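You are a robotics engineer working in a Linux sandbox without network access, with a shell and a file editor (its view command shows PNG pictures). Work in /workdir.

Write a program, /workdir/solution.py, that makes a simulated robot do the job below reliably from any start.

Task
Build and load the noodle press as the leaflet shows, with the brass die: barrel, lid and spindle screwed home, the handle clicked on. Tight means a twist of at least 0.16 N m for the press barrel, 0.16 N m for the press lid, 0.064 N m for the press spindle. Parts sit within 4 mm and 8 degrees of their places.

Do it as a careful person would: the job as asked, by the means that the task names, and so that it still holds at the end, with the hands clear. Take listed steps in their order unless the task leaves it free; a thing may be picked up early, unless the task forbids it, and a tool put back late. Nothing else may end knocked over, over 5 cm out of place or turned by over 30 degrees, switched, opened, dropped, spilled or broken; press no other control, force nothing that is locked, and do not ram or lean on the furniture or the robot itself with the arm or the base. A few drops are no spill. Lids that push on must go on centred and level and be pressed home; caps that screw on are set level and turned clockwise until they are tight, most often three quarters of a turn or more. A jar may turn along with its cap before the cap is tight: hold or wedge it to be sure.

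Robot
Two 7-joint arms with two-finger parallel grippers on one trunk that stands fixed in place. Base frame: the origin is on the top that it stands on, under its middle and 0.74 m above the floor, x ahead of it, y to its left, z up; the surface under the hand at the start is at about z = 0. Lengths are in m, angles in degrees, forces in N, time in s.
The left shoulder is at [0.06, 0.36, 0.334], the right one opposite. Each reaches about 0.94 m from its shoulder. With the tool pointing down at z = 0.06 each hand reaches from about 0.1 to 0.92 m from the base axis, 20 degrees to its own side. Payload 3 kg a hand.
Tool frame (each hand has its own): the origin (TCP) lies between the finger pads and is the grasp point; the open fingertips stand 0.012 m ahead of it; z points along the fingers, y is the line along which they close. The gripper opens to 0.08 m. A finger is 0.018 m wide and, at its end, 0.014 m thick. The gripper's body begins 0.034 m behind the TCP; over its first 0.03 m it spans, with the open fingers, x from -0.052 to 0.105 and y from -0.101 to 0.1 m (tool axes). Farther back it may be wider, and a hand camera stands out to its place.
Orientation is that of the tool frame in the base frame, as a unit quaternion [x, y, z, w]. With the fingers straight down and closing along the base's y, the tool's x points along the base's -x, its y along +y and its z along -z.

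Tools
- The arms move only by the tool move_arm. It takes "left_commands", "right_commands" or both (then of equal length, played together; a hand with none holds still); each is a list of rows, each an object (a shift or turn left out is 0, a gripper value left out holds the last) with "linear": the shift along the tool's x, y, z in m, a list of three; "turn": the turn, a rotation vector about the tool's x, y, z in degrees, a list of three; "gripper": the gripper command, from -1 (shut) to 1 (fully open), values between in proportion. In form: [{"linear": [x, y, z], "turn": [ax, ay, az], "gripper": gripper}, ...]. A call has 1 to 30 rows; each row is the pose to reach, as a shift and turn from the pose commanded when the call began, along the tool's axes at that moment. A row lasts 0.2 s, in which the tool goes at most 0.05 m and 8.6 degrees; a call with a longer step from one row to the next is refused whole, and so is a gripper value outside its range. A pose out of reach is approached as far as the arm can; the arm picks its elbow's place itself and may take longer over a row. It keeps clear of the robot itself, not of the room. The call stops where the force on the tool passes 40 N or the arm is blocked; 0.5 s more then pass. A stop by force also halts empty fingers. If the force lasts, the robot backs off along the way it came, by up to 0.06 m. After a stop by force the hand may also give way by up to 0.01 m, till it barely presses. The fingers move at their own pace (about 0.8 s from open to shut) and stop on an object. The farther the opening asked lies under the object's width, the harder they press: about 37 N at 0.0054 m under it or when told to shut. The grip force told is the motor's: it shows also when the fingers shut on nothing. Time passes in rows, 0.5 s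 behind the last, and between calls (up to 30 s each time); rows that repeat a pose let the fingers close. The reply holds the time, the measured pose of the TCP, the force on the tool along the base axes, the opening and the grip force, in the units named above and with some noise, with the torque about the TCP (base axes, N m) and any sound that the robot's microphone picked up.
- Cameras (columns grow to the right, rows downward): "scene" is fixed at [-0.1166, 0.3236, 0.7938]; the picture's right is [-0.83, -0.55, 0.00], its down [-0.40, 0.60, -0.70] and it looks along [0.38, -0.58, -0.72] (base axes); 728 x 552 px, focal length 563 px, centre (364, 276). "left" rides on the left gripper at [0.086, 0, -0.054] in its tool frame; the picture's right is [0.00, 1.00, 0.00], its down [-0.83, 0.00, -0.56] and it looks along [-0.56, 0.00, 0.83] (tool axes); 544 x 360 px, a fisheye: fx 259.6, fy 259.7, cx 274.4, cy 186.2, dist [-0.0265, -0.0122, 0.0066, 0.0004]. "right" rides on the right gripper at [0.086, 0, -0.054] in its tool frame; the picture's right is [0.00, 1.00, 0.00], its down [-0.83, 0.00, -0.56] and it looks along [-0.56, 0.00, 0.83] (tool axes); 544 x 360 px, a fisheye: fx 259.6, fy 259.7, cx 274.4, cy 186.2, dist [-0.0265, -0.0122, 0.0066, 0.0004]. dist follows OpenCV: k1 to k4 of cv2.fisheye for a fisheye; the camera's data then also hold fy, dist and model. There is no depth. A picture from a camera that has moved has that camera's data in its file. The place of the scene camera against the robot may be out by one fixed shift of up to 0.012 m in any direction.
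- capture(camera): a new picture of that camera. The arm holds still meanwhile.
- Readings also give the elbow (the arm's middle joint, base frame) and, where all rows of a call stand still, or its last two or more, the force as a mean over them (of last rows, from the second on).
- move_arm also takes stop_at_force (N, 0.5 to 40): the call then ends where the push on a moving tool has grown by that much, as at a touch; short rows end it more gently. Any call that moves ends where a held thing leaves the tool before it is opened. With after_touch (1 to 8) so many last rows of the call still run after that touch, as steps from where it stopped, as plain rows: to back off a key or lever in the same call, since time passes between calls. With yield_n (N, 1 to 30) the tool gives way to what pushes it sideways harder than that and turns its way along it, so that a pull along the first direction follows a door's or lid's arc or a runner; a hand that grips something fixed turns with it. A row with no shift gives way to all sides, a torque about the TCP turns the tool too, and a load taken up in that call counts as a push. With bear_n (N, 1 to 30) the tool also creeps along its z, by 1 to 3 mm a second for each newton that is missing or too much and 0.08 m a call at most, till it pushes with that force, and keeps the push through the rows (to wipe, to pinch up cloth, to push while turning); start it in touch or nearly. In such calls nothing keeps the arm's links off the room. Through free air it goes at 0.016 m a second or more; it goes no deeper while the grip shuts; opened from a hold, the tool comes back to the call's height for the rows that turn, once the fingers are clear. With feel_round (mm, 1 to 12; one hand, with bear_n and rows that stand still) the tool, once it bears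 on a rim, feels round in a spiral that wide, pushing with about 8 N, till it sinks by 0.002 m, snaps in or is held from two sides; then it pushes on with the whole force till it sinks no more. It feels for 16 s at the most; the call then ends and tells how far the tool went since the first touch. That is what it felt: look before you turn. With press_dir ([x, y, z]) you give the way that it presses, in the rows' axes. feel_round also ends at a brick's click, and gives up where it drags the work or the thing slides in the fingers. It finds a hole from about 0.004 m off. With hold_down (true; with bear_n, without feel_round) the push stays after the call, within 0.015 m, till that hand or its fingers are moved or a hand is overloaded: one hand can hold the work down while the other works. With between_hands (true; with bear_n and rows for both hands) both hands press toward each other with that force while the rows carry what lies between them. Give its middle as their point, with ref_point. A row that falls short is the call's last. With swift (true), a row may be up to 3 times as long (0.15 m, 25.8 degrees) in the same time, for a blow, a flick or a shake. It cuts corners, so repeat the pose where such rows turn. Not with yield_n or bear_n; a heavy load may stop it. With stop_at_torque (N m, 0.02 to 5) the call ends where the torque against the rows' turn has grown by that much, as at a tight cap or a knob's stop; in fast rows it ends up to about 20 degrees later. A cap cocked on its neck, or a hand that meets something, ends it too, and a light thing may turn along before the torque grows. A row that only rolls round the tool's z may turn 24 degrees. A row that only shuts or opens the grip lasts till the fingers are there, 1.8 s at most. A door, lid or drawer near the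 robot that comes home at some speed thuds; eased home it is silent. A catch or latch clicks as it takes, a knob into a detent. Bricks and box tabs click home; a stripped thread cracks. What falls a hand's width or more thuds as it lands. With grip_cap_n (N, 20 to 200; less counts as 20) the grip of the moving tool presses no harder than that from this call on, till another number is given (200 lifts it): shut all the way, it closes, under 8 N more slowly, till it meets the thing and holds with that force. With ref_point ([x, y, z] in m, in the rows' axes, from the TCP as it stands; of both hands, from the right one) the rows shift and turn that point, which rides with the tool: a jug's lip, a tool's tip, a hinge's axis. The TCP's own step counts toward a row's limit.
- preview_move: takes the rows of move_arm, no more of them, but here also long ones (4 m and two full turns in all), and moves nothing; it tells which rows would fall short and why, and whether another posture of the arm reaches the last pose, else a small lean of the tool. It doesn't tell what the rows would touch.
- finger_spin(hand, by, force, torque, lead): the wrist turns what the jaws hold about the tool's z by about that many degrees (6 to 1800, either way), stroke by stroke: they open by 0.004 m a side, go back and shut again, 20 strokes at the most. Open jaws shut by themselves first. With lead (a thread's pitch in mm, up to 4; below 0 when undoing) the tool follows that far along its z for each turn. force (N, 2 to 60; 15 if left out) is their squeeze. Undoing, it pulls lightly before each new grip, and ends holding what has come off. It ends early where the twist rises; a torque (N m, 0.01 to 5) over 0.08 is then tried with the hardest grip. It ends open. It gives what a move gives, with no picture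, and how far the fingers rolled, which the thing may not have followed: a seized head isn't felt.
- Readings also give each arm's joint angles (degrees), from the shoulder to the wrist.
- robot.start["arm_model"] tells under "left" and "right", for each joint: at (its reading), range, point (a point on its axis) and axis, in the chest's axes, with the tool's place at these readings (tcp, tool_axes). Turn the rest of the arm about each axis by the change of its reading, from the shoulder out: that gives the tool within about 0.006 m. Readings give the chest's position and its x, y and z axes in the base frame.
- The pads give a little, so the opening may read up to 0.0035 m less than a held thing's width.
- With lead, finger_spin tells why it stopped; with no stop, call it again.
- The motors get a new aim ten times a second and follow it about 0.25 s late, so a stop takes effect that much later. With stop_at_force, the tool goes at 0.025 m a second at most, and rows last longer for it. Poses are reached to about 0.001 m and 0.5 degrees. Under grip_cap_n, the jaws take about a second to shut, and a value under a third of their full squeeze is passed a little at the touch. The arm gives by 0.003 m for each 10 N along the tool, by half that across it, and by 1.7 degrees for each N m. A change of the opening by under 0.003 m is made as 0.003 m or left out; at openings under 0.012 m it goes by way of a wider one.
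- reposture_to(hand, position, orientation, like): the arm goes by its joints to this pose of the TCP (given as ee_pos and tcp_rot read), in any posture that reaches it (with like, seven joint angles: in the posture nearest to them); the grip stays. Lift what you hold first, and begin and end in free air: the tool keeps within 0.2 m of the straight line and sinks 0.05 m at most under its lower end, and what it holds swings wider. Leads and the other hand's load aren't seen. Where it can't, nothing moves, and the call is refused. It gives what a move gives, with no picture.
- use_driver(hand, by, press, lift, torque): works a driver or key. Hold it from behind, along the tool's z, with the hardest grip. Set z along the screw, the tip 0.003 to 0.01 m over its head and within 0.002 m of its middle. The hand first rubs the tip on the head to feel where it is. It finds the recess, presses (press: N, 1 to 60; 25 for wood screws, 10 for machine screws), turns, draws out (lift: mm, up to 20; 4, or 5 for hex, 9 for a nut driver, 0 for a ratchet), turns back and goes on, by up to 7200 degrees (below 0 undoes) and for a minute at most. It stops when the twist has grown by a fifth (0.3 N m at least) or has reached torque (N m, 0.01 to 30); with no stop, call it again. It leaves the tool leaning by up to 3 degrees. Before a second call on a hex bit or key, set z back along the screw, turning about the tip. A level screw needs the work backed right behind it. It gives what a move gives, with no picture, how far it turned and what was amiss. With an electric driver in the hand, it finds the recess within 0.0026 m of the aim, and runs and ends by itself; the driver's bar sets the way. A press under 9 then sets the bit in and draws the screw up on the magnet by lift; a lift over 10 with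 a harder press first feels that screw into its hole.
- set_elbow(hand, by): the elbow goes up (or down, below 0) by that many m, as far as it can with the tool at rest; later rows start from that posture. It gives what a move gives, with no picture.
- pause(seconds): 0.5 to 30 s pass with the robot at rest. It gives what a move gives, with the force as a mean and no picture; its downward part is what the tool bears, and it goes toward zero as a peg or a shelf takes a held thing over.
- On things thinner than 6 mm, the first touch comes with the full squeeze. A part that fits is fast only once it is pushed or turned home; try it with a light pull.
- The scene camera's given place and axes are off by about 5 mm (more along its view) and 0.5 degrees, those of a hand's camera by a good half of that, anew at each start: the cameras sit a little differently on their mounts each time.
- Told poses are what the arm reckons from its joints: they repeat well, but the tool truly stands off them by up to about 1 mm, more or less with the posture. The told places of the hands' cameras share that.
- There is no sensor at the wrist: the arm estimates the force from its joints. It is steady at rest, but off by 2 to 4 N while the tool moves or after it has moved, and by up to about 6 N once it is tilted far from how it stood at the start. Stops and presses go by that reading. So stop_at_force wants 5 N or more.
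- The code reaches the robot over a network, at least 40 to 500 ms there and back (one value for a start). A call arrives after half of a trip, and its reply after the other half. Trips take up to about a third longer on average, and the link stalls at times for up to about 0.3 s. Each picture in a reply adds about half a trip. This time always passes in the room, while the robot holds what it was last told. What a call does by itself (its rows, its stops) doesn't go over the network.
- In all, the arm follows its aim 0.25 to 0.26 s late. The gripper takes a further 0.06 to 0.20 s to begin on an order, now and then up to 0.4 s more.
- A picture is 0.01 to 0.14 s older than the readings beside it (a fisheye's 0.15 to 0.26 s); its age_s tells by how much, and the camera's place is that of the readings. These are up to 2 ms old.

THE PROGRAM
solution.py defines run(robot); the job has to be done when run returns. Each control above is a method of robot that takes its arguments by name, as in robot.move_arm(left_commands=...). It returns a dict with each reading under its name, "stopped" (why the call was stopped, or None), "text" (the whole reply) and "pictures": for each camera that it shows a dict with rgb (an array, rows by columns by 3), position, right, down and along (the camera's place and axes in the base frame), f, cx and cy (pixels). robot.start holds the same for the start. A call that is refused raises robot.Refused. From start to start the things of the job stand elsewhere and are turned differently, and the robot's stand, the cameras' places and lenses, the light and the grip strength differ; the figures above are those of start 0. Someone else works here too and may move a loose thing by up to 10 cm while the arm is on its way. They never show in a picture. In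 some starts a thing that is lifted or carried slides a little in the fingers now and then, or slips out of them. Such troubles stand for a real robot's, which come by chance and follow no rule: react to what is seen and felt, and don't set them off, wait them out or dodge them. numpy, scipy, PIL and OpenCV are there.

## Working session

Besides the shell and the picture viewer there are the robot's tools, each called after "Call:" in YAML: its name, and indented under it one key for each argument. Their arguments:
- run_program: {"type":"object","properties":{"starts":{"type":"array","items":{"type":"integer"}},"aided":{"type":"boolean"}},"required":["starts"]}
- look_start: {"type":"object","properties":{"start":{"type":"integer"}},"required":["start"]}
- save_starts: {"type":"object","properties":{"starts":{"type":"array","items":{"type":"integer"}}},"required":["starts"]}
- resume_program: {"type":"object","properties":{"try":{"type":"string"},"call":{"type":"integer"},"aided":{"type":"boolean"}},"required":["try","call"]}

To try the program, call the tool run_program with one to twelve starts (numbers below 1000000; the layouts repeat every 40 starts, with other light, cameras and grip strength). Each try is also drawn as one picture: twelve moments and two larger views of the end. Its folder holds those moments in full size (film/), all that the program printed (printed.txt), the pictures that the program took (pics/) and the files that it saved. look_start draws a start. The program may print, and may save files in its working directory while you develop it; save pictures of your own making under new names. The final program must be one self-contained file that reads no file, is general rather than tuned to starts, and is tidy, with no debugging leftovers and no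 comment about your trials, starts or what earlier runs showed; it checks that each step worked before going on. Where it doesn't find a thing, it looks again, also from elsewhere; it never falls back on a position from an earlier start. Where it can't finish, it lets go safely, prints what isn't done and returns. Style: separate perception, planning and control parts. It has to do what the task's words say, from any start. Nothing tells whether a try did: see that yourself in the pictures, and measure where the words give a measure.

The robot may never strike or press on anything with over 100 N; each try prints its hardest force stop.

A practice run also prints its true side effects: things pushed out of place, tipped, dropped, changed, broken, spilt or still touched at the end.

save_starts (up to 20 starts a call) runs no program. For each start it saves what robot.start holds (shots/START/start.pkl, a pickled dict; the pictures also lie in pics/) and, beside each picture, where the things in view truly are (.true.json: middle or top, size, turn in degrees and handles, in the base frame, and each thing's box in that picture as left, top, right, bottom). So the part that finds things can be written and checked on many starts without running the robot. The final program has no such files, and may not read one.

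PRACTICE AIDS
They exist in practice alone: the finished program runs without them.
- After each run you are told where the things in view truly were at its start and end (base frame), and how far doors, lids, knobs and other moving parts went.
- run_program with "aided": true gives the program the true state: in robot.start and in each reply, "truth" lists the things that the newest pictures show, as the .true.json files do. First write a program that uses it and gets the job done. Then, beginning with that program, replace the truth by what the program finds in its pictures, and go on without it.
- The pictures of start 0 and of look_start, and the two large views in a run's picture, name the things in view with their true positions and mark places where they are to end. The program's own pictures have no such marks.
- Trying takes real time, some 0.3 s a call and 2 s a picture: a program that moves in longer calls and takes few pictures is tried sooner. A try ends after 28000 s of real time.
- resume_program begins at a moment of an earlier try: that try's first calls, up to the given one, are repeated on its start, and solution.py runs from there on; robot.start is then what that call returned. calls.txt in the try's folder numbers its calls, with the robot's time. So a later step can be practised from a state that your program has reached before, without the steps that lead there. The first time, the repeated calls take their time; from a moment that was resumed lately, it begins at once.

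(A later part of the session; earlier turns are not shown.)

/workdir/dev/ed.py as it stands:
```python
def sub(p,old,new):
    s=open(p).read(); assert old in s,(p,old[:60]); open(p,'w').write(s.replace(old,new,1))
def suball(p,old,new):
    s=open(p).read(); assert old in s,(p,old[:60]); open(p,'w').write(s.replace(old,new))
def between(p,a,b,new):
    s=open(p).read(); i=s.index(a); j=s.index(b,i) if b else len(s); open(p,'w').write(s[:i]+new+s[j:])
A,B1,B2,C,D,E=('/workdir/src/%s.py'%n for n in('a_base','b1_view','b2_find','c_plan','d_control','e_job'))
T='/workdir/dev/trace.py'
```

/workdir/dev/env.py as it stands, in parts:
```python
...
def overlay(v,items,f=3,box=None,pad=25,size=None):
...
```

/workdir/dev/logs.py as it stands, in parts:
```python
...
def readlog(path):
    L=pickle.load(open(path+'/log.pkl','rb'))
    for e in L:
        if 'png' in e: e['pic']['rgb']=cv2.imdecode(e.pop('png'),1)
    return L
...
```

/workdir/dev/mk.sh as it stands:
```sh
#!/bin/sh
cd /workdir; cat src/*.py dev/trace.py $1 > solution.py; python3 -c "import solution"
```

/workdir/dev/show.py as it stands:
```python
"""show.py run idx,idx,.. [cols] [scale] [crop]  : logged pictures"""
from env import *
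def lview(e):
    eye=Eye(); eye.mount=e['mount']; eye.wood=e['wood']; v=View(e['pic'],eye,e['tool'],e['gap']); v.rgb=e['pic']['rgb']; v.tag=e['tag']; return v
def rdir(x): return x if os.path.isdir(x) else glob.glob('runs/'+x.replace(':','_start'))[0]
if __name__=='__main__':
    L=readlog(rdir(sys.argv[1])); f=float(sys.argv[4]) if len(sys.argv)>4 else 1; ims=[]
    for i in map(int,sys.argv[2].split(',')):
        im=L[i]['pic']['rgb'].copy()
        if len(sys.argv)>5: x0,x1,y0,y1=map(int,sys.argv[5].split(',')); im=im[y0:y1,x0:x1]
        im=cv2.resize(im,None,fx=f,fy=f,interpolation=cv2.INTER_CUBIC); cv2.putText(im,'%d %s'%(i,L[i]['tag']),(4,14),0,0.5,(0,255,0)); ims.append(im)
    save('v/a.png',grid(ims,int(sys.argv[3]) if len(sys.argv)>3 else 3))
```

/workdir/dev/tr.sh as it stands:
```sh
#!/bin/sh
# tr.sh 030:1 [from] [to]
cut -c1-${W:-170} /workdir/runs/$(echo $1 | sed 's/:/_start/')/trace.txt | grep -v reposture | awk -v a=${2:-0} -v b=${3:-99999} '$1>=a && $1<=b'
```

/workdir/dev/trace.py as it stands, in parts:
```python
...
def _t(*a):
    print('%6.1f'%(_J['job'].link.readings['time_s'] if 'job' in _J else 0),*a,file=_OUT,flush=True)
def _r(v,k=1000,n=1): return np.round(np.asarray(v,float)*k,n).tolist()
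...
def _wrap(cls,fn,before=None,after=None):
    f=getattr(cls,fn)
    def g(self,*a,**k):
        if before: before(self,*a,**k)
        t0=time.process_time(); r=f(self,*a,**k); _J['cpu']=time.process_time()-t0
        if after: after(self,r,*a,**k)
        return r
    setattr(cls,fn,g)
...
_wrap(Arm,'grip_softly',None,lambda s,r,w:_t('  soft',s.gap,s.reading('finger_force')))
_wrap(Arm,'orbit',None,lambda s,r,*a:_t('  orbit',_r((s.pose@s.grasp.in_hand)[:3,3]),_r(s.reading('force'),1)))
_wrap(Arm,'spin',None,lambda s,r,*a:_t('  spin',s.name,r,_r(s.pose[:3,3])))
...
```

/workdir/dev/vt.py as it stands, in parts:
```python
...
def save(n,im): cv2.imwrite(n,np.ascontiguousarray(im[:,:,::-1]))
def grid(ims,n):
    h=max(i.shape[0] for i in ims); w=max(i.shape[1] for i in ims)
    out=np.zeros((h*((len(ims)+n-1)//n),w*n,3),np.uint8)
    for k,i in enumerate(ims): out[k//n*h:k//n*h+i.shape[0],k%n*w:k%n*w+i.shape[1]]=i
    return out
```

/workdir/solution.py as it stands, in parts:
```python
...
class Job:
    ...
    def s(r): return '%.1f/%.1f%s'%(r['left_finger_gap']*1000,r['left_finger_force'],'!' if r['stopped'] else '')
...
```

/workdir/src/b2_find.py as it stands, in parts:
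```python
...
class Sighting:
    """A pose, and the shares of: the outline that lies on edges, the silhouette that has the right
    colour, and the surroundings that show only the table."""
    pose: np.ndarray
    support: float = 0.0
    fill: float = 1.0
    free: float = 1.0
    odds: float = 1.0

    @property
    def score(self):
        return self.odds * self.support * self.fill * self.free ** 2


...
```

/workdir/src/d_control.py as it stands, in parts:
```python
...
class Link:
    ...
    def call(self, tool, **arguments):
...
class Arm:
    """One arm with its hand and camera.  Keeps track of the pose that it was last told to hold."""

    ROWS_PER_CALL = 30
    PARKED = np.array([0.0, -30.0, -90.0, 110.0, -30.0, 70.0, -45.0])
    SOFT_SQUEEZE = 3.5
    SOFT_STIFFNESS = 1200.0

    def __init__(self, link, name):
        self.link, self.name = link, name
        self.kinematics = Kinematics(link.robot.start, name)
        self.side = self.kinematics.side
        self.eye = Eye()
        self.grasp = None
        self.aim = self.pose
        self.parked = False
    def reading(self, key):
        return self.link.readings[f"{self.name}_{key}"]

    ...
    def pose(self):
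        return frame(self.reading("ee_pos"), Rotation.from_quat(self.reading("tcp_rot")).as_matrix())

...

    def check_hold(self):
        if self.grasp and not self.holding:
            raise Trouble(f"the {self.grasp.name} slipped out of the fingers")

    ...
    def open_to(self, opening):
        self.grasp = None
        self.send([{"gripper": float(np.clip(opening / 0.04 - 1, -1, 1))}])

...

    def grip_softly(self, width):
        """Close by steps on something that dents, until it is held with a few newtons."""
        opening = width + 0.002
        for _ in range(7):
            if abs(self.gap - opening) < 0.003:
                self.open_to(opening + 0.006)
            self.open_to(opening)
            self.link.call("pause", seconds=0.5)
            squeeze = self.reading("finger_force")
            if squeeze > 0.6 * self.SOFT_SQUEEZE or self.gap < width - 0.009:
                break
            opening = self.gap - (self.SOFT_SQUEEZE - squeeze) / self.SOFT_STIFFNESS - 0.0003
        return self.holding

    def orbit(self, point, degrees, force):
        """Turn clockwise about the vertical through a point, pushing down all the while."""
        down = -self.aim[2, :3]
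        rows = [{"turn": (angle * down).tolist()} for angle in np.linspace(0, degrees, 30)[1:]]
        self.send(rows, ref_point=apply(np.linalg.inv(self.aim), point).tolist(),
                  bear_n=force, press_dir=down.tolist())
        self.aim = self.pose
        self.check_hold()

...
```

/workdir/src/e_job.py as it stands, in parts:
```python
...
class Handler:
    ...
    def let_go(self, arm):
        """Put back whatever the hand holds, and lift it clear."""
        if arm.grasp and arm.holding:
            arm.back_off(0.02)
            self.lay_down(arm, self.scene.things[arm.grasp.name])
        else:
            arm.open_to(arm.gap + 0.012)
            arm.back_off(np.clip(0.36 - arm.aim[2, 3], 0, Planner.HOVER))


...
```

Call:
resume_program:
  try: "032_start0"
  call: 189
  aided: true

```text
start 0: the program ran to its end; ended at 1299 s after 548 calls; force stops 0; side effects: np dough is still touched; picture: runs/039_start0/film.png
truly, at the start (base frame, m): brass vermicelli die middle [0.134, 0.054, 0.007], turned -128.0 degrees; rice dough roll middle [0.38, 0.066, 0.034], turned 111.0 degrees; press piston middle [0.14, -0.108, 0.012], turned 167.0 degrees; press barrel middle [0.367, -0.062, 0.027], turned 86.0 degrees; press lid middle [0.225, -0.331, 0.019], turned 156.0 degrees; press spindle middle [0.353, -0.299, 0.056], turned -58.0 degrees; press handle middle [0.439, -0.402, 0.012], turned 172.0 degrees; leaflet middle [0.583, -0.124, 0.133], turned -91.0 degrees; dough saucer middle [0.38, 0.066, 0.007], turned 111.0 degrees; spindle block middle [0.353, -0.299, 0.015], turned 122.0 degrees
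truly, at the end (base frame, m): rice dough roll middle [0.381, 0.065, 0.034], turned 112.0 degrees; press piston middle [0.14, -0.108, 0.012], turned 167.0 degrees; press barrel middle [0.31, -0.16, 0.108], turned 30.0 degrees; press lid middle [0.225, -0.331, 0.019], turned 156.0 degrees; press spindle middle [0.353, -0.299, 0.056], turned -58.0 degrees; press handle middle [0.439, -0.402, 0.012], turned 172.0 degrees; dough saucer middle [0.379, 0.066, 0.007], turned 111.0 degrees; steel ribbon die middle [0.26, 0.08, 0.007], turned -90.0 degrees; leaflet middle [0.583, -0.124, 0.133], turned -91.0 degrees; spindle block middle [0.353, -0.299, 0.015], turned 122.0 degrees
6 38.20:38.3/0.1 37.95:36.2/1.2 set 36.2/0.8 36.2/1.6
39.20:39.2/0.0 38.95:39.2/0.0 38.70:39.2/0.0 38.45:38.3/0.2 38.20:38.6/0.1 37.95:37.8/0.8 37.70:36.2/2.2 set 36.2/1.7 35.9/1.2
39.20:38.9/0.0 38.95:39.2/0.0 38.70:39.2/0.0 38.45:38.3/1.3 38.20:38.1/0.0 37.95:36.5/2.1 set 36.2/2.0 36.2/1.4
39.20:39.2/0.0 38.95:39.2/0.1 38.70:39.2/0.0 38.45:38.1/0.4 38.20:38.3/0.4 37.95:36.2/1.9 set 36.2/1.1 36.2/1.4
39.20:39.2/0.0 38.95:39.2/0.1 38.70:39.2/0.1 38.45:38.3/0.7 38.20:38.6/0.0 37.95:37.8/0.6 37.70:36.5/2.2 set 36.2/1.4 36.2/1.0
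39.20:39.2/0.1 38.95:39.2/0.0 38.70:39.2/0.0 38.45:38.1/0.2 38.20:38.3/0.5 37.95:36.2/1.4 set 36.2/1.2 36.2/1.2
39.20:39.2/0.1 38.95:39.2/0.0 38.70:39.2/0.1 38.45:38.3/0.5 38.20:38.6/0.3 37.95:37.8/0.7 37.70:36.2/1.7 set 36.2/1.3 36.2/1.7
39.20:39.2/0.1 38.95:39.2/0.0 38.70:39.2/0.1 38.45:38.1/0.4 38.20:38.3/0.9 37.95:36.2/1.7 set 36.2/1.7 36.2/1.6
39.20:39.2/0.4 38.95:39.2/0.0 38.70:39.2/0.0 38.45:38.3/0.9 38.20:38.3/0.0 37.95:37.8/0.3 37.70:38.1/0.0 37.45:37.5/1.0 37.20:35.9/1.8 set 35.9/1.8 35.9/1.2
39.20:38.9/0.4 38.95:38.9/0.1 38.70:38.9/0.0 38.45:38.9/0.0 38.20:37.8/0.4 37.95:38.1/0.0 37.70:37.5/0.6 37.45:35.9/1.8 set 35.9/0.9 35.9/1.2
39.20:38.9/0.1 38.95:38.9/0.0 38.70:38.9/0.1 38.45:38.9/0.0 38.20:37.8/0.6 37.95:37.8/0.8 37.70:37.8/0.7 37.45:36.2/2.6 set 35.9/1.4 35.6/1.6
39.20:38.9/0.1 38.95:38.9/0.0 38.70:38.9/0.0 38.45:38.9/0.0 38.20:37.8/1.3 37.95:38.1/0.7 37.70:36.2/2.6 set 35.9/1.2 35.9/1.3
39.20:38.9/0.1 38.95:38.9/0.0 38.70:38.9/0.1 38.45:38.9/0.1 38.20:38.1/0.4 37.95:38.1/0.0 37.70:35.9/1.5 set 34.8/2.0! 34.8/2.1
39.20:39.7/0.0 38.95:38.6/0.0 38.70:38.6/0.0 38.45:38.6/0.0 38.20:38.6/0.0 37.95:37.8/0.0 37.70:35.9/1.9 set 35.9/2.3 35.9/1.4
39.20:38.9/0.0 38.95:38.9/0.0 38.70:38.9/0.0 38.45:38.9/0.2 38.20:37.8/0.2 37.95:38.1/0.0 37.70:37.5/0.8 37.45:35.9/1.3 set 35.6/2.1 35.6/2.1
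39.20:39.7/0.0 38.95:38.6/0.1 38.70:38.6/0.0 38.45:38.6/0.0 38.20:38.6/0.0 37.95:37.8/0.8 37.70:35.9/2.1 set 34.8/2.3! 34.6/1.8
39.20:39.7/0.1 38.95:38.6/0.0 38.70:38.6/0.1 38.45:38.6/0.1 38.20:38.6/0.3 37.95:37.8/0.2 37.70:37.8/0.1 37.45:37.3/0.8! 37.20:35.9/1.1 set 35.9/1.6 35.6/0.8
39.20:38.6/0.0 38.95:38.6/0.0 38.70:38.6/0.0 38.45:38.6/0.1 38.20:38.6/0.0 37.95:37.8/0.7 37.70:36.2/2.8 set 35.9/1.6 35.6/1.3
39.20:38.6/0.1 38.95:38.6/0.1 38.70:38.6/0.1 38.45:38.6/0.0 38.20:37.8/0.9 37.95:38.1/0.4 37.70:35.9/2.5 set 36.2/1.5 35.9/1.6
39.20:38.9/0.1 38.95:38.9/0.0 38.70:38.9/0.0 38.45:38.1/0.6 38.20:38.3/1.2 37.95:36.2/2.6 set 36.2/1.2 36.2/0.9
```

```bash
cd /workdir && head -22 runs/039_start0/printed.txt
```

```text
39.20:37.3/0.8 set 36.2/2.1! 36.2/1.9
39.20:39.4/0.1 38.95:37.0/1.7 set 36.2/2.3! 36.2/2.2
39.20:39.2/0.3 38.95:39.4/0.0 38.70:38.6/0.5 38.45:36.7/1.8 set 35.9/2.3! 35.6/2.4
39.20:38.9/0.6 38.95:38.9/0.3 38.70:36.7/1.9 set 35.9/1.8! 35.9/1.1
39.20:39.2/0.0 38.95:38.9/0.1 38.70:39.7/0.1 38.45:36.7/1.5 set 36.7/1.0 36.7/1.1
39.20:39.7/0.0 38.95:38.9/0.2 38.70:39.2/0.1 38.45:38.3/0.9 38.20:36.7/1.1 set 36.7/1.1 36.7/0.9
39.20:39.7/0.0 38.95:38.9/0.4 38.70:38.6/0.1 38.45:36.7/1.9 set 36.2/2.0! 35.9/1.5
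39.20:39.2/0.4 38.95:39.4/0.5 38.70:38.6/0.4 38.45:38.9/0.1 38.20:38.1/0.5 37.95:36.5/1.7 set 36.5/2.0 36.5/1.5
39.20:39.4/0.5 38.95:39.4/0.7 38.70:38.6/0.3 38.45:39.7/0.0 38.20:37.0/2.2 set 36.5/0.8 36.5/2.2
39.20:39.4/0.0 38.95:38.6/0.4 38.70:38.6/0.7 38.45:36.7/1.6 set 35.6/2.0 35.6/2.1
39.20:39.7/0.1 38.95:38.6/0.2 38.70:38.9/0.4 38.45:36.7/1.6 set 36.7/1.2! 36.7/1.1
39.20:39.7/0.0 38.95:38.6/0.4 38.70:38.3/0.4 38.45:38.6/0.7 38.20:36.7/1.8 set 36.7/0.9 36.5/1.1
39.20:39.4/0.0 38.95:38.6/0.3 38.70:38.9/0.6 38.45:36.7/2.2 set 36.7/1.0! 36.7/1.2
39.20:38.9/0.4 38.95:38.9/0.1 38.70:38.9/0.1 38.45:38.1/0.2 38.20:38.3/0.2 37.95:36.7/1.8 set 36.7/1.2 36.7/1.3
39.20:39.7/0.1 38.95:38.6/0.4 38.70:39.2/0.0 38.45:38.3/0.6 38.20:36.5/1.0 set 36.5/1.6 36.5/1.5
39.20:39.4/0.1 38.95:39.4/0.1 38.70:38.6/0.5 38.45:38.1/0.7 38.20:36.7/2.9 set 36.5/1.8 36.5/1.6
39.20:39.4/0.1 38.95:39.4/0.1 38.70:38.6/0.2 38.45:38.1/0.2 38.20:38.1/0.4 37.95:36.2/1.1 set 36.2/1.1 36.2/0.8
39.20:39.2/0.0 38.95:39.2/0.1 38.70:39.2/0.0 38.45:38.3/1.1 38.20:38.6/0.1 37.95:37.8/0.5 37.70:36.5/2.7 set 35.9/1.6 35.9/1.3
39.20:38.9/0.2 38.95:38.9/0.0 38.70:38.9/0.1 38.45:38.1/0.8 38.20:38.3/1.0 37.95:36.5/2.9 set 36.2/1.5 36.2/1.5
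39.20:39.2/0.1 38.95:39.2/0.0 38.70:39.2/0.1 38.45:38.3/0.6 38.20:38.6/0.1 37.95:37.8/1.0 37.70:36.2/1.9 set 35.9/1.3 35.9/1.4
39.20:38.9/0.1 38.95:38.9/0.1 38.70:38.9/0.0 38.45:38.1/0.6 38.20:38.3/0.1 37.95:36.2/1.2 set 36.2/0.8 36.2/1.6
39.20:39.2/0.0 38.95:39.2/0.0 38.70:39.2/0.0 38.45:38.3/0.2 38.20:38.6/0.1 37.95:37.8/0.8 37.70:36.2/2.2 set 36.2/1.7 35.9/1.2
```

```bash
cd /workdir && cat > /tmp/e.py <<'EOF'
exec(open('/workdir/dev/ed.py').read())
between(D,'    def grip_softly(self','    def orbit(','''    def grip_softly(self, width):
        """Take hold of something that dents.

        Jaws that touch a thing close a little farther than asked, which is hold enough.  So they
        are asked for ever so slightly less each time, until that happens.
        """
        for opening in np.arange(width - 0.001, width - 0.006, -0.00025):
            self.open_to(width + 0.006)
            self.open_to(opening)
            if 0.001 < opening - self.gap < 0.0028:
                self.open_to(self.gap)
                if self.holds():
                    return True
        return False

''')
between(D,'    @property\n    def holding','    def check_hold','''    def holds(self):
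        """Whether the fingers press on something; a light squeeze may not show in every reading."""
        for _ in range(3):
            if self.gap > 0.008 and self.reading("finger_force") > 0.5:
                return True
            self.link.call("pause", seconds=0.5)
        return False

''')
sub(D,'''    SOFT_SQUEEZE = 3.5
    SOFT_STIFFNESS = 1200.0
''','')
suball(D,'self.holding','self.holds()'); suball(E,'arm.holding','arm.holds()')
sub(T,"_wrap(Arm,'orbit'","_wrap(Arm,'grip',None,lambda s,r,w:_t('  grip',r,s.gap,s.reading('finger_force'),_r(s.pose[:3,3]),_r(s.reading('force'),1)) if not r else None)\n_wrap(Arm,'orbit'")
EOF
python3 /tmp/e.py; grep -n "holding" src/*.py; grep -nE ' 1[5-8][0-9]\.[0-9]' runs/032_start0/calls.txt | tr '\n' ';'; cat > dev/x_probe.py <<'EOF'

def run(robot):
    print(robot.start['text'] if 'text' in robot.start else robot.start)
    r=robot.move_arm(left_commands=[{'gripper':-1}]); print(r['text'])
    r=robot.capture(camera='left'); print([t for t in r['truth'] if 'verm' in t['name']])
    r=robot.pause(seconds=1); print(r['left_finger_gap'])
EOF
dev/mk.sh dev/x_probe.py
```

```text
74:74 156.5 s move_arm;75:75 157.5 s move_arm;76:76 157.8 s capture;77:77 158.4 s preview_move;78:78 159.5 s move_arm;79:79 161.1 s move_arm;80:80 162.6 s move_arm;81:81 165.6 s move_arm;82:82 167.2 s move_arm;83:83 168.7 s move_arm;84:84 170.1 s move_arm;85:85 171.2 s move_arm;86:86 173.1 s move_arm;87:87 173.4 s preview_move;88:88 179.1 s move_arm;89:89 179.4 s capture;90:90 180.8 s move_arm;91:91 182.5 s move_arm;92:92 182.8 s preview_move;93:93 185.8 s move_arm;94:94 186.0 s capture;95:95 186.6 s preview_move;
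```

Call:
resume_program:
  try: "032_start0"
  call: 83
  aided: true

```text
start 0: the program ran to its end; ended at 172 s after 3 calls; force stops 0; side effects: none; picture: runs/040_start0/film.png
truly, at the start (base frame, m): brass vermicelli die middle [0.134, 0.054, 0.007], turned -128.0 degrees; rice dough roll middle [0.38, 0.066, 0.034], turned 111.0 degrees; press piston middle [0.14, -0.108, 0.012], turned 167.0 degrees; press barrel middle [0.367, -0.062, 0.027], turned 86.0 degrees; press lid middle [0.225, -0.331, 0.019], turned 156.0 degrees; press spindle middle [0.353, -0.299, 0.056], turned -58.0 degrees; press handle middle [0.439, -0.402, 0.012], turned 172.0 degrees; leaflet middle [0.583, -0.124, 0.133], turned -91.0 degrees; dough saucer middle [0.38, 0.066, 0.007], turned 111.0 degrees; spindle block middle [0.353, -0.299, 0.015], turned 122.0 degrees
truly, at the end (base frame, m): brass vermicelli die middle [0.096, -0.022, 0.007], turned -129.0 degrees; rice dough roll middle [0.38, 0.066, 0.034], turned 111.0 degrees; press piston middle [0.14, -0.108, 0.012], turned 167.0 degrees; press lid middle [0.225, -0.331, 0.019], turned 156.0 degrees; press handle middle [0.439, -0.402, 0.012], turned 172.0 degrees; steel ribbon die middle [0.26, 0.08, 0.007], turned -90.0 degrees; dough saucer middle [0.38, 0.066, 0.007], turned 111.0 degrees; spindle block middle [0.353, -0.299, 0.015], turned 122.0 degrees
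time_s: 168.7
left_ee_pos: [0.1325, 0.0542, 0.0196]
left_tcp_rot: [0.982, -0.133, -0.131, -0.017]
left_force: [0.0, -1.1, -1.1]
left_moment: [0.02, -0.01, 0.23]
left_finger_gap: 0.0621
left_finger_force: 0.2
left_joint angles: [85.9, 15.7, -5.9, 158.8, 52.7, 19.5, -167.2]
left_elbow: [0.08, 0.196, 0.6161]
right_ee_pos: [-0.049, -0.9265, 0.359]
right_tcp_rot: [0.302, 0.953, -0.014, 0.023]
right_force: [-0.1, -1.3, 0.3]
right_moment: [0.13, -0.02, 0.02]
right_finger_gap: 0.0799
right_finger_force: 0.0
right_joint angles: [0.0, -29.9, -90.0, 109.9, -29.8, 70.2, -45.1]
right_elbow: [-0.098, -0.443, 0.608]
left joints allow a turn about the tool's z of: [130.0, -300.0]
chest position: [0.0001, 0.0001, 0.334]
chest axes: [[1.0, 0.0, 0.0], [0.0, 1.0, 0.0], [0.0, 0.0, 1.0]]
time_s: 170.1
left_ee_pos: [0.1325, 0.0541, 0.0196]
left_tcp_rot: [0.982, -0.133, -0.131, -0.017]
left_force: [0.0, -1.0, -1.1]
left_mean force: [0.03, -1.02, -1.03]
left_moment: [0.01, -0.02, 0.23]
left_finger_gap: 0.0
left_finger_force: 28.9
left_joint angles: [85.9, 15.7, -5.9, 158.8, 52.7, 19.5, -167.2]
left_elbow: [0.08, 0.196, 0.6161]
right_ee_pos: [-0.049, -0.9265, 0.359]
right_tcp_rot: [0.302, 0.953, -0.014, 0.023]
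right_force: [0.0, -1.2, 0.2]
right_mean force: [-0.05, -1.21, 0.23]
right_moment: [0.13, -0.01, 0.03]
right_finger_gap: 0.0799
right_finger_force: 0.0
right_joint angles: [0.0, -29.9, -90.0, 109.9, -29.8, 70.2, -45.1]
right_elbow: [-0.098, -0.443, 0.608]
left joints allow a turn about the tool's z of: [130.0, -300.0]
chest position: [0.0001, 0.0001, 0.334]
chest axes: [[1.0, 0.0, 0.0], [0.0, 1.0, 0.0], [0.0, 0.0, 1.0]]
[{'name': 'brass vermicelli die', 'centre': [0.096, -0.022, 0.007], 'size': [0.044, 0.044, 0.014], 'yaw': -129.0, 'tilt': 0, 'foot_top_z': [0.0, 0.014]}]
0.0
```

```bash
cd /workdir && W=175 dev/tr.sh 032:19 | grep -v "^ *[0-9.]* *\(gripped\|slide\)"; W=175 dev/tr.sh 032:9 | grep -E "FIT|plan|TROUBLE|preview|on_press|RECOV|False err|finger_spin"
```

```text
  68.4  see 7 barrel 0.07 False err [-72.2, 158.0, 19.0] tilt 0/93
 211.7  press [260.9, 189.6, 0.0] [-2.2, -0.2, -4.9] [-2.9, -1.1, -3.2]
 211.7 FIT die
 211.7  plan die right press lean 0->0 open 0.062 cost 1.7 cpu 0.3
 218.0  see 26 die 0.83 True err [0.4, 0.7, 0.0] tilt 0/0
 243.8   feel True to 0.0809 at [259.7, 190.0, 84.9] part z 0.0670 [0.1, 0.2, 0.5]
 261.7   feel False to 0.0900 at [260.7, 189.7, 93.2]  [-0.6, -2.5, 6.6]
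 265.0  on_press 29 0.77/0.91 moved [-0.0, 0.0, -1.0] 0.0 deg err [0.9, -0.4, 1.0] tilt 0/0 gap 0.0560 
 265.0 FIT barrel
 265.0  plan barrel NONE
 265.0  drag barrel right [279.8, 266.4, 70.8] [30.0, 52.0, 0.0] lean 0 cpu 1.0
 279.8   feel True to 0.0588 at [279.8, 266.5, 64.2]  [1.0, -0.1, -0.2]
 285.0   wipe [309.0, 319.0, 64.5] [-1.4, 2.2, 1.3]
 300.5  see 31 barrel 0.39 True err [1.2, -0.7, -0.3] tilt 93/93
 300.5  plan barrel NONE
 300.5  drag barrel right [294.2, 294.3, 70.8] [30.0, 52.0, 0.0] lean 0 cpu 1.8
 316.5   feel True to 0.0588 at [295.5, 294.1, 63.8]  [0.4, 1.0, -1.2]
 321.7   wipe [323.8, 347.4, 65.5] [-2.9, 3.2, 4.0]
 338.9  see 33 barrel 0.32 True err [0.5, -0.5, -0.3] tilt 93/93
 338.9  plan barrel right press lean 0->93 open 0.069 cost 1.9 cpu 0.4
 345.0  see 34 barrel 0.38 True err [-1.3, 0.1, -0.3] tilt 93/93
 380.1   feel True to 0.1200 at [260.1, 189.7, 127.5] part z 0.0694 [1.3, -3.5, 5.2]
 389.1   feel True to 0.1116 at [260.6, 189.7, 121.4] part z 0.0635 [1.1, -3.6, 4.9]
 399.3   feel True to 0.1221 at [258.5, 190.4, 126.9] part z 0.0688 [1.0, -2.2, 2.1]
 480.8    finger_spin the twist at the wrist rose to the torque asked for  719.0
 480.8   spin right True [259.5, 190.0, 138.0]
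 482.8  on_press 39 0.49/0.35 moved [0.0, 0.0, -2.0] 0.0 deg err [0.9, -0.4, 2.0] tilt 0/0 gap 0.0653 
 482.8 FIT dough
 482.8  plan dough left press lean 30->30 open 0.058 cost 2.3 cpu 0.4
 504.6  see 40 dough 0.39 True err [1.6, -0.6, 0.0] tilt 0/0
 526.2   soft 0.0358 2.3
 549.2   feel False to 0.1715 at [260.8, 190.3, 171.9] part z 0.1104 [0.6, 0.1, -1.6]
 552.6  loaded True
 552.6 FIT piston
 552.6  plan piston right press lean 0->0 open 0.062 cost 1.6 cpu 0.4
 572.8  see 44 piston 0.82 True err [0.7, -0.4, 0.0] tilt 0/0
 603.1   feel False to 0.1687 at [260.1, 190.1, 169.0] part z 0.1423 [-2.0, 0.6, 1.1]
 606.4  on_press 47 0.72/0.89 moved [-0.0, 0.0, 0.2] 0.0 deg err [0.9, -0.4, -0.2] tilt 0/0 gap 0.0557 
 606.4 FIT lid
 606.4  plan lid left press lean 30->30 open 0.076 cost 2.4 cpu 0.5
 628.9  see 48 lid 0.50 True err [0.8, -1.0, -0.5] tilt 0/0
 657.4   feel True to 0.1678 at [260.8, 190.0, 176.7] part z 0.1539 [-0.7, 1.3, -1.1]
 663.9   feel True to 0.1678 at [262.7, 189.8, 177.2] part z 0.1544 [2.7, 2.3, -0.8]
 670.9   feel True to 0.1678 at [259.7, 189.3, 172.5] part z 0.1497 [-0.4, 2.2, 0.9]
 772.5    finger_spin the twist at the wrist rose to the torque asked for  734.0
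 772.5   spin right True [259.7, 189.7, 162.9]
 774.6  on_press 53 0.61/0.72 moved [-0.0, 0.0, -1.0] 0.0 deg err [0.9, -0.4, 0.5] tilt 0/0 gap 0.0746 
 774.6 FIT spindle
 774.6  plan spindle right press lean 0->0 open 0.038 cost 1.5 cpu 0.2
 781.1  see 54 spindle 0.36 True err [0.5, 0.1, 0.0] tilt 0/0 yaw -17/-110.0
 781.1  plan spindle right press lean 0->0 open 0.038 cost 1.5 cpu 0.2
 786.5  see 55 spindle 0.38 True err [0.2, 0.2, 0.0] tilt 0/0 yaw -17/-110.0
 812.6  hanging 57 0.45/1.00 moved [4.8, 1.0, -0.1] 3.4 deg err [0.6, 0.2, -0.6] tilt 4/1 yaw 75/-14.0 gap 0.0195 (before err [-1.3, 0.1, -0.6] tilt 1/1 yaw 75/-14.0)
 820.5   feel True to 0.2561 at [261.4, 190.4, 259.2] part z 0.1791 [-2.6, -1.7, 0.1]
 827.2   orbit [262.7, 191.9, 177.0] [4.7, 6.7, 3.9]
 829.0   feel True to 0.2632 at [258.0, 188.2, 257.3] part z 0.1771 [3.7, 6.4, -1.2]
 915.2    finger_spin the twist at the wrist rose to the torque asked for  922.0
 915.2   spin right True [259.3, 189.9, 248.9]
 917.2  on_press 58 0.58/0.80 moved [0.0, 0.0, -0.1] 0.2 deg err [0.9, -0.4, 0.1] tilt 0/0 yaw 75/-15.0 gap 0.0314 
 917.2 FIT handle
 917.2  plan handle left press lean 15->15 open 0.044 cost 2.1 cpu 0.1
 939.4  see 59 handle 0.72 True err [1.2, -0.4, -0.5] tilt 0/0 yaw 72/-108.0
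 970.4   feel True to 0.2679 at [260.3, 189.6, 272.0] part z 0.2541 [0.3, 1.9, 1.1]
1013.4    move_arm stopped in row 19 (right hand): the force on the tool changed by as much as snap 
1013.4   feel True to 0.2500 at [260.0, 190.3, 268.6]  [-1.7, 0.4, 2.1]
1017.2   feel True to 0.2746 at [259.8, 190.1, 268.6]  [-0.9, 1.0, 0.7]
1022.0  on_press 62 0.64/0.86 moved [-0.0, -0.0, -1.0] 0.5 deg err [0.9, -0.4, 1.5] tilt 0/0 yaw 90/-89.0 gap 0.0422 
1036.1 END
 139.8 FIT die
 139.8  plan die left press lean 30->30 open 0.062 cost 2.5 cpu 0.5
 188.6  on_press 21 0.73/0.96 moved [0.0, -0.0, -1.7] 0.0 deg err [0.6, -0.7, 1.7] tilt 0/0 gap 0.0558 
 188.6 FIT barrel
 188.6  plan barrel right press lean 45->48 open 0.069 cost 3.0 cpu 0.8
 207.9  plan barrel left press lean 15->78 open 0.069 cost 1.8 cpu 0.5
 332.9    finger_spin   592.0
 357.2    finger_spin the twist at the wrist rose to the torque asked for  120.0
 359.1  on_press 26 0.52/0.39 moved [0.0, 0.0, -0.9] 0.0 deg err [0.6, -0.7, 0.9] tilt 0/0 gap 0.0644 
 359.1 FIT dough
 359.1  plan dough left press lean 15->15 open 0.058 cost 1.9 cpu 0.4
 359.1    preview left hand would fall short: row 27, 28, 29, 30 (row 27: joint 2, 7 at its end (1 is at the shoulder); short by 0.005 m and 122.0 degrees; another posture of 
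 407.3 FIT piston
 407.3  plan piston right press lean 30->30 open 0.062 cost 3.0 cpu 0.5
 455.7  on_press 34 0.66/0.96 moved [0.5, 0.0, -0.9] 0.0 deg err [0.6, -0.7, 1.1] tilt 0/0 gap 0.0554 
 455.7 FIT lid
 455.7  plan lid right press lean 0->0 open 0.076 cost 1.6 cpu 0.4
 558.6    finger_spin the twist at the wrist rose to the torque asked for  716.0
 560.4  on_press 38 0.65/0.80 moved [0.0, 0.0, -0.5] 0.0 deg err [0.6, -0.7, 0.0] tilt 0/0 gap 0.0731 
 560.4 FIT spindle
 560.4  plan spindle right press lean 0->0 open 0.038 cost 1.5 cpu 0.2
 565.4  plan spindle right press lean 0->0 open 0.038 cost 1.5 cpu 0.2
 681.1    finger_spin the twist at the wrist rose to the torque asked for  922.0
 682.9  on_press 43 0.50/0.79 moved [-0.0, -0.0, -0.4] 17.2 deg err [0.6, -0.7, 0.4] tilt 0/0 yaw 58/-32.0 gap 0.0311 
 682.9 FIT handle
 682.9  plan handle right press lean 0->0 open 0.044 cost 1.7 cpu 0.1
 741.7  on_press 47 0.63/0.90 moved [0.0, -0.0, -1.4] 0.0 deg err [0.6, -0.7, 1.9] tilt 0/0 yaw 90/-90.0 gap 0.0422 
```

```bash
cd /workdir && W=175 dev/tr.sh 032:7 | grep -E "FIT|plan|TROUBLE|preview|on_press|RECOV|False err|finger_spin|feel"
```

```text
 121.0    preview left hand would fall short: row 27, 28, 29, 30 (row 27: the arm would meet the robot's body; short by 0.001 m and 52.0 degrees; another posture of the arm re
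 155.3 FIT die
 155.3  plan die right press lean 15->15 open 0.062 cost 2.6 cpu 0.3
 203.9   feel True to 0.0829 at [309.4, 141.0, 86.9] part z 0.0670 [1.5, -0.4, -0.4]
 223.3   feel False to 0.0900 at [309.6, 140.9, 93.1]  [-1.3, -2.2, 8.3]
 226.5  on_press 21 0.70/0.94 moved [-0.0, 0.0, -0.7] 0.0 deg err [-0.8, 0.6, 0.7] tilt 0/0 gap 0.0562 
 226.5 FIT barrel
 226.5  plan barrel left press lean 60->33 open 0.069 cost 4.9 cpu 0.4
 246.6  plan barrel NONE
 276.4   feel True to 0.0588 at [420.5, 88.3, 64.5]  [0.7, -0.2, -0.1]
 294.2  plan barrel left press lean 15->78 open 0.069 cost 2.1 cpu 0.7
 346.7   feel True to 0.1377 at [312.9, 143.5, 139.3] part z 0.0656 [0.2, -2.5, 2.1]
 425.3    finger_spin the twist at the wrist rose to the torque asked for  731.0
 427.3  on_press 28 0.44/0.38 moved [0.0, 0.0, -0.7] 0.0 deg err [-0.8, 0.6, 0.7] tilt 0/0 gap 0.0648 
 427.3 FIT dough
 427.3  plan dough right press lean 0->0 open 0.058 cost 1.7 cpu 0.4
 499.0   feel False to 0.1673 at [308.4, 140.9, 167.4] part z 0.1101 [0.5, -0.7, -0.8]
 502.6 FIT piston
 502.6  plan piston right press lean 0->0 open 0.062 cost 1.5 cpu 0.4
 534.8   feel False to 0.1687 at [309.9, 140.5, 168.6] part z 0.1419 [0.1, -0.7, 0.1]
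 537.9  on_press 36 0.68/0.91 moved [0.0, 0.0, 1.0] 0.0 deg err [-0.8, 0.6, -1.0] tilt 0/0 gap 0.0557 
 537.9 FIT lid
 537.9  plan lid right press lean 0->0 open 0.076 cost 1.5 cpu 0.5
 567.0   feel True to 0.1647 at [309.7, 140.4, 168.8] part z 0.1491 [0.7, -0.7, -0.9]
 639.4    finger_spin the twist at the wrist rose to the torque asked for  709.0
 641.4  on_press 40 0.67/0.83 moved [-0.0, -0.0, 0.3] 0.0 deg err [-0.8, 0.6, -0.8] tilt 0/0 gap 0.0737 
 641.4 FIT spindle
 641.4  plan spindle left press lean 0->0 open 0.038 cost 1.5 cpu 0.2
 689.5   feel True to 0.2546 at [310.6, 140.4, 258.9] part z 0.1793 [0.9, -1.9, 0.8]
 697.8   feel True to 0.2633 at [309.9, 139.8, 257.3] part z 0.1777 [-4.3, -3.2, 0.6]
 785.8    finger_spin the twist at the wrist rose to the torque asked for  930.0
 787.7  on_press 44 0.50/0.86 moved [0.0, -0.0, -0.8] 1.4 deg err [-0.8, 0.6, 0.8] tilt 0/0 yaw 119/30.0 gap 0.0312 
 787.7 FIT handle
 787.7  plan handle left press lean 0->0 open 0.044 cost 1.6 cpu 0.1
 822.9   feel False to 0.2661 at [310.3, 141.0, 269.8] part z 0.2537 [-3.2, -1.8, 11.8]
 842.5   feel True to 0.2500 at [310.1, 140.4, 269.0]  [-1.3, 1.8, 2.6]
 845.8   feel True to 0.2750 at [310.0, 140.7, 269.1]  [-0.1, -0.5, -0.8]
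 850.5  on_press 48 0.63/0.90 moved [0.0, 0.0, -0.3] 0.0 deg err [-0.8, 0.6, 0.8] tilt 0/0 yaw 90/-90.0 gap 0.0420 
```

```bash
cd /workdir && W=200 dev/tr.sh 032:19 338 402; echo; W=200 dev/tr.sh 032:19 628 672; echo; W=200 dev/tr.sh 032:7 226 350;  echo; W=200 dev/tr.sh 032:9 188 335
```

```text
 338.9  see 33 barrel 0.32 True err [0.5, -0.5, -0.3] tilt 93/93
 338.9  plan barrel right press lean 0->93 open 0.069 cost 1.9 cpu 0.4
 345.0  see 34 barrel 0.38 True err [-1.3, 0.1, -0.3] tilt 93/93
 361.3  gripped 35 0.38/1.00 moved [-0.0, 0.0, 0.0] 0.0 deg err [-1.3, 0.2, 0.7] tilt 93/93 gap 0.0499 
 372.2  slide 36 0.19 [-2.1, 0.0, 0.3] 0.3 deg err [-0.2, -0.0, 3.0] tilt 0/0 (before err [0.1, -0.2, 0.9] tilt 0/0)
 380.1   feel True to 0.1200 at [260.1, 189.7, 127.5] part z 0.0694 [1.3, -3.5, 5.2]
 381.9  slide 37 0.16 [-10.6, 0.0, 1.1] 4.8 deg err [-1.5, 0.5, 11.7] tilt 5/0 (before err [-0.1, -0.3, 1.0] tilt 0/0)
 389.1   feel True to 0.1116 at [260.6, 189.7, 121.4] part z 0.0635 [1.1, -3.6, 4.9]
 390.9  slide 38 0.10 [-4.3, 0.0, -0.1] 4.1 deg err [0.4, -0.4, -1.0] tilt 1/0 (before err [1.2, -0.9, -5.3] tilt 5/0)
 399.3   feel True to 0.1221 at [258.5, 190.4, 126.9] part z 0.0688 [1.0, -2.2, 2.1]

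 628.9  see 48 lid 0.50 True err [0.8, -1.0, -0.5] tilt 0/0
 642.9  gripped 49 0.46/1.00 moved [-0.0, 0.0, -0.0] 0.0 deg err [0.6, -1.1, -0.5] tilt 0/0 gap 0.0582 
 651.3  slide 50 0.66 [-0.1, 0.0, 0.0] 0.3 deg err [-0.1, -1.1, 0.6] tilt 0/0 (before err [-0.1, -1.0, 0.7] tilt 0/0)
 657.4   feel True to 0.1678 at [260.8, 190.0, 176.7] part z 0.1539 [-0.7, 1.3, -1.1]
 659.4  slide 51 0.67 [-0.0, 0.0, -0.0] 0.2 deg err [-0.6, -1.2, -0.1] tilt 1/0 (before err [-0.6, -1.2, -0.1] tilt 0/0)
 663.9   feel True to 0.1678 at [262.7, 189.8, 177.2] part z 0.1544 [2.7, 2.3, -0.8]
 665.7  slide 52 0.65 [-0.1, 0.0, 0.0] 0.2 deg err [0.3, -1.3, 0.6] tilt 1/0 (before err [0.3, -1.3, 0.6] tilt 0/0)
 670.9   feel True to 0.1678 at [259.7, 189.3, 172.5] part z 0.1497 [-0.4, 2.2, 0.9]

 226.5  on_press 21 0.70/0.94 moved [-0.0, 0.0, -0.7] 0.0 deg err [-0.8, 0.6, 0.7] tilt 0/0 gap 0.0562 
 226.5 FIT barrel
 226.5  plan barrel left press lean 60->33 open 0.069 cost 4.9 cpu 0.4
 246.6  see 22 barrel 0.28 True err [-0.2, 2.6, 0.7] tilt 93/93
 246.6  plan barrel NONE
 246.6  drag barrel right [420.8, 87.6, 70.8] [52.0, -30.0, 0.0] lean 0 cpu 1.7
 276.4   feel True to 0.0588 at [420.5, 88.3, 64.5]  [0.7, -0.2, -0.1]
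 281.6   wipe [472.8, 57.6, 65.7] [-0.3, -2.1, 3.9]
 294.2  see 24 barrel 0.31 True err [-0.2, 1.0, -0.3] tilt 93/93
 294.2  plan barrel left press lean 15->78 open 0.069 cost 2.1 cpu 0.7
 315.8  see 25 barrel 0.36 True err [-1.9, 0.1, -0.3] tilt 93/93
 327.7  gripped 26 0.20/1.00 moved [0.5, 0.0, 0.1] 0.0 deg err [-0.6, -0.6, -0.3] tilt 93/93 gap 0.0509 
 338.8  slide 27 0.11 [0.1, 0.0, -0.5] 8.9 deg err [1.7, 1.4, 1.2] tilt 9/12 (before err [5.0, 3.3, 0.8] tilt 0/12)
 346.7   feel True to 0.1377 at [312.9, 143.5, 139.3] part z 0.0656 [0.2, -2.5, 2.1]

 188.6  on_press 21 0.73/0.96 moved [0.0, -0.0, -1.7] 0.0 deg err [0.6, -0.7, 1.7] tilt 0/0 gap 0.0558 
 188.6 FIT barrel
 188.6  plan barrel right press lean 45->48 open 0.069 cost 3.0 cpu 0.8
 207.9  see 22 barrel 0.37 True err [-0.1, 0.6, -0.3] tilt 93/93
 207.9  plan barrel left press lean 15->78 open 0.069 cost 1.8 cpu 0.5
 227.5  see 23 barrel 0.34 True err [1.6, -3.7, -0.3] tilt 93/93
 239.5  gripped 24 0.41/1.00 moved [0.9, 0.0, -0.2] 0.0 deg err [1.1, -2.9, -0.3] tilt 93/93 gap 0.0500 
 248.1  slide 25 0.66 [-0.1, 0.0, 0.1] 0.0 deg err [-0.1, 0.3, -4.2] tilt 1/1 (before err [-0.1, 0.2, -4.0] tilt 1/1)
 254.3   feel False to 0.1056 at [309.6, 140.8, 106.1] part z 0.0645 [-2.0, 2.8, 1.7]
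 332.9    finger_spin   592.0
 332.9   spin left False [309.6, 140.3, 137.5]
```

```bash
cd /workdir && cat > dev/q15.py <<'EOF'
from show import *
ims=[]
for r,idx in (('032:19',(35,36,37)),('032:7',(26,27)),('032:9',(25,)),('032:0',(27,28))):
    L=readlog(rdir(r))
    for i in idx:
        e=L[i]; v=lview(e); p=e['tool']@e['in_hand'] if e['in_hand'] is not None else e['things']['barrel']
        v.tag='%s %d'%(r,i); ims.append(overlay(v,[('barrel',p)],f=1.2))
save('v/a.png',grid(ims,3))
EOF
python3 dev/q15.py
```

```text
(no output)
```

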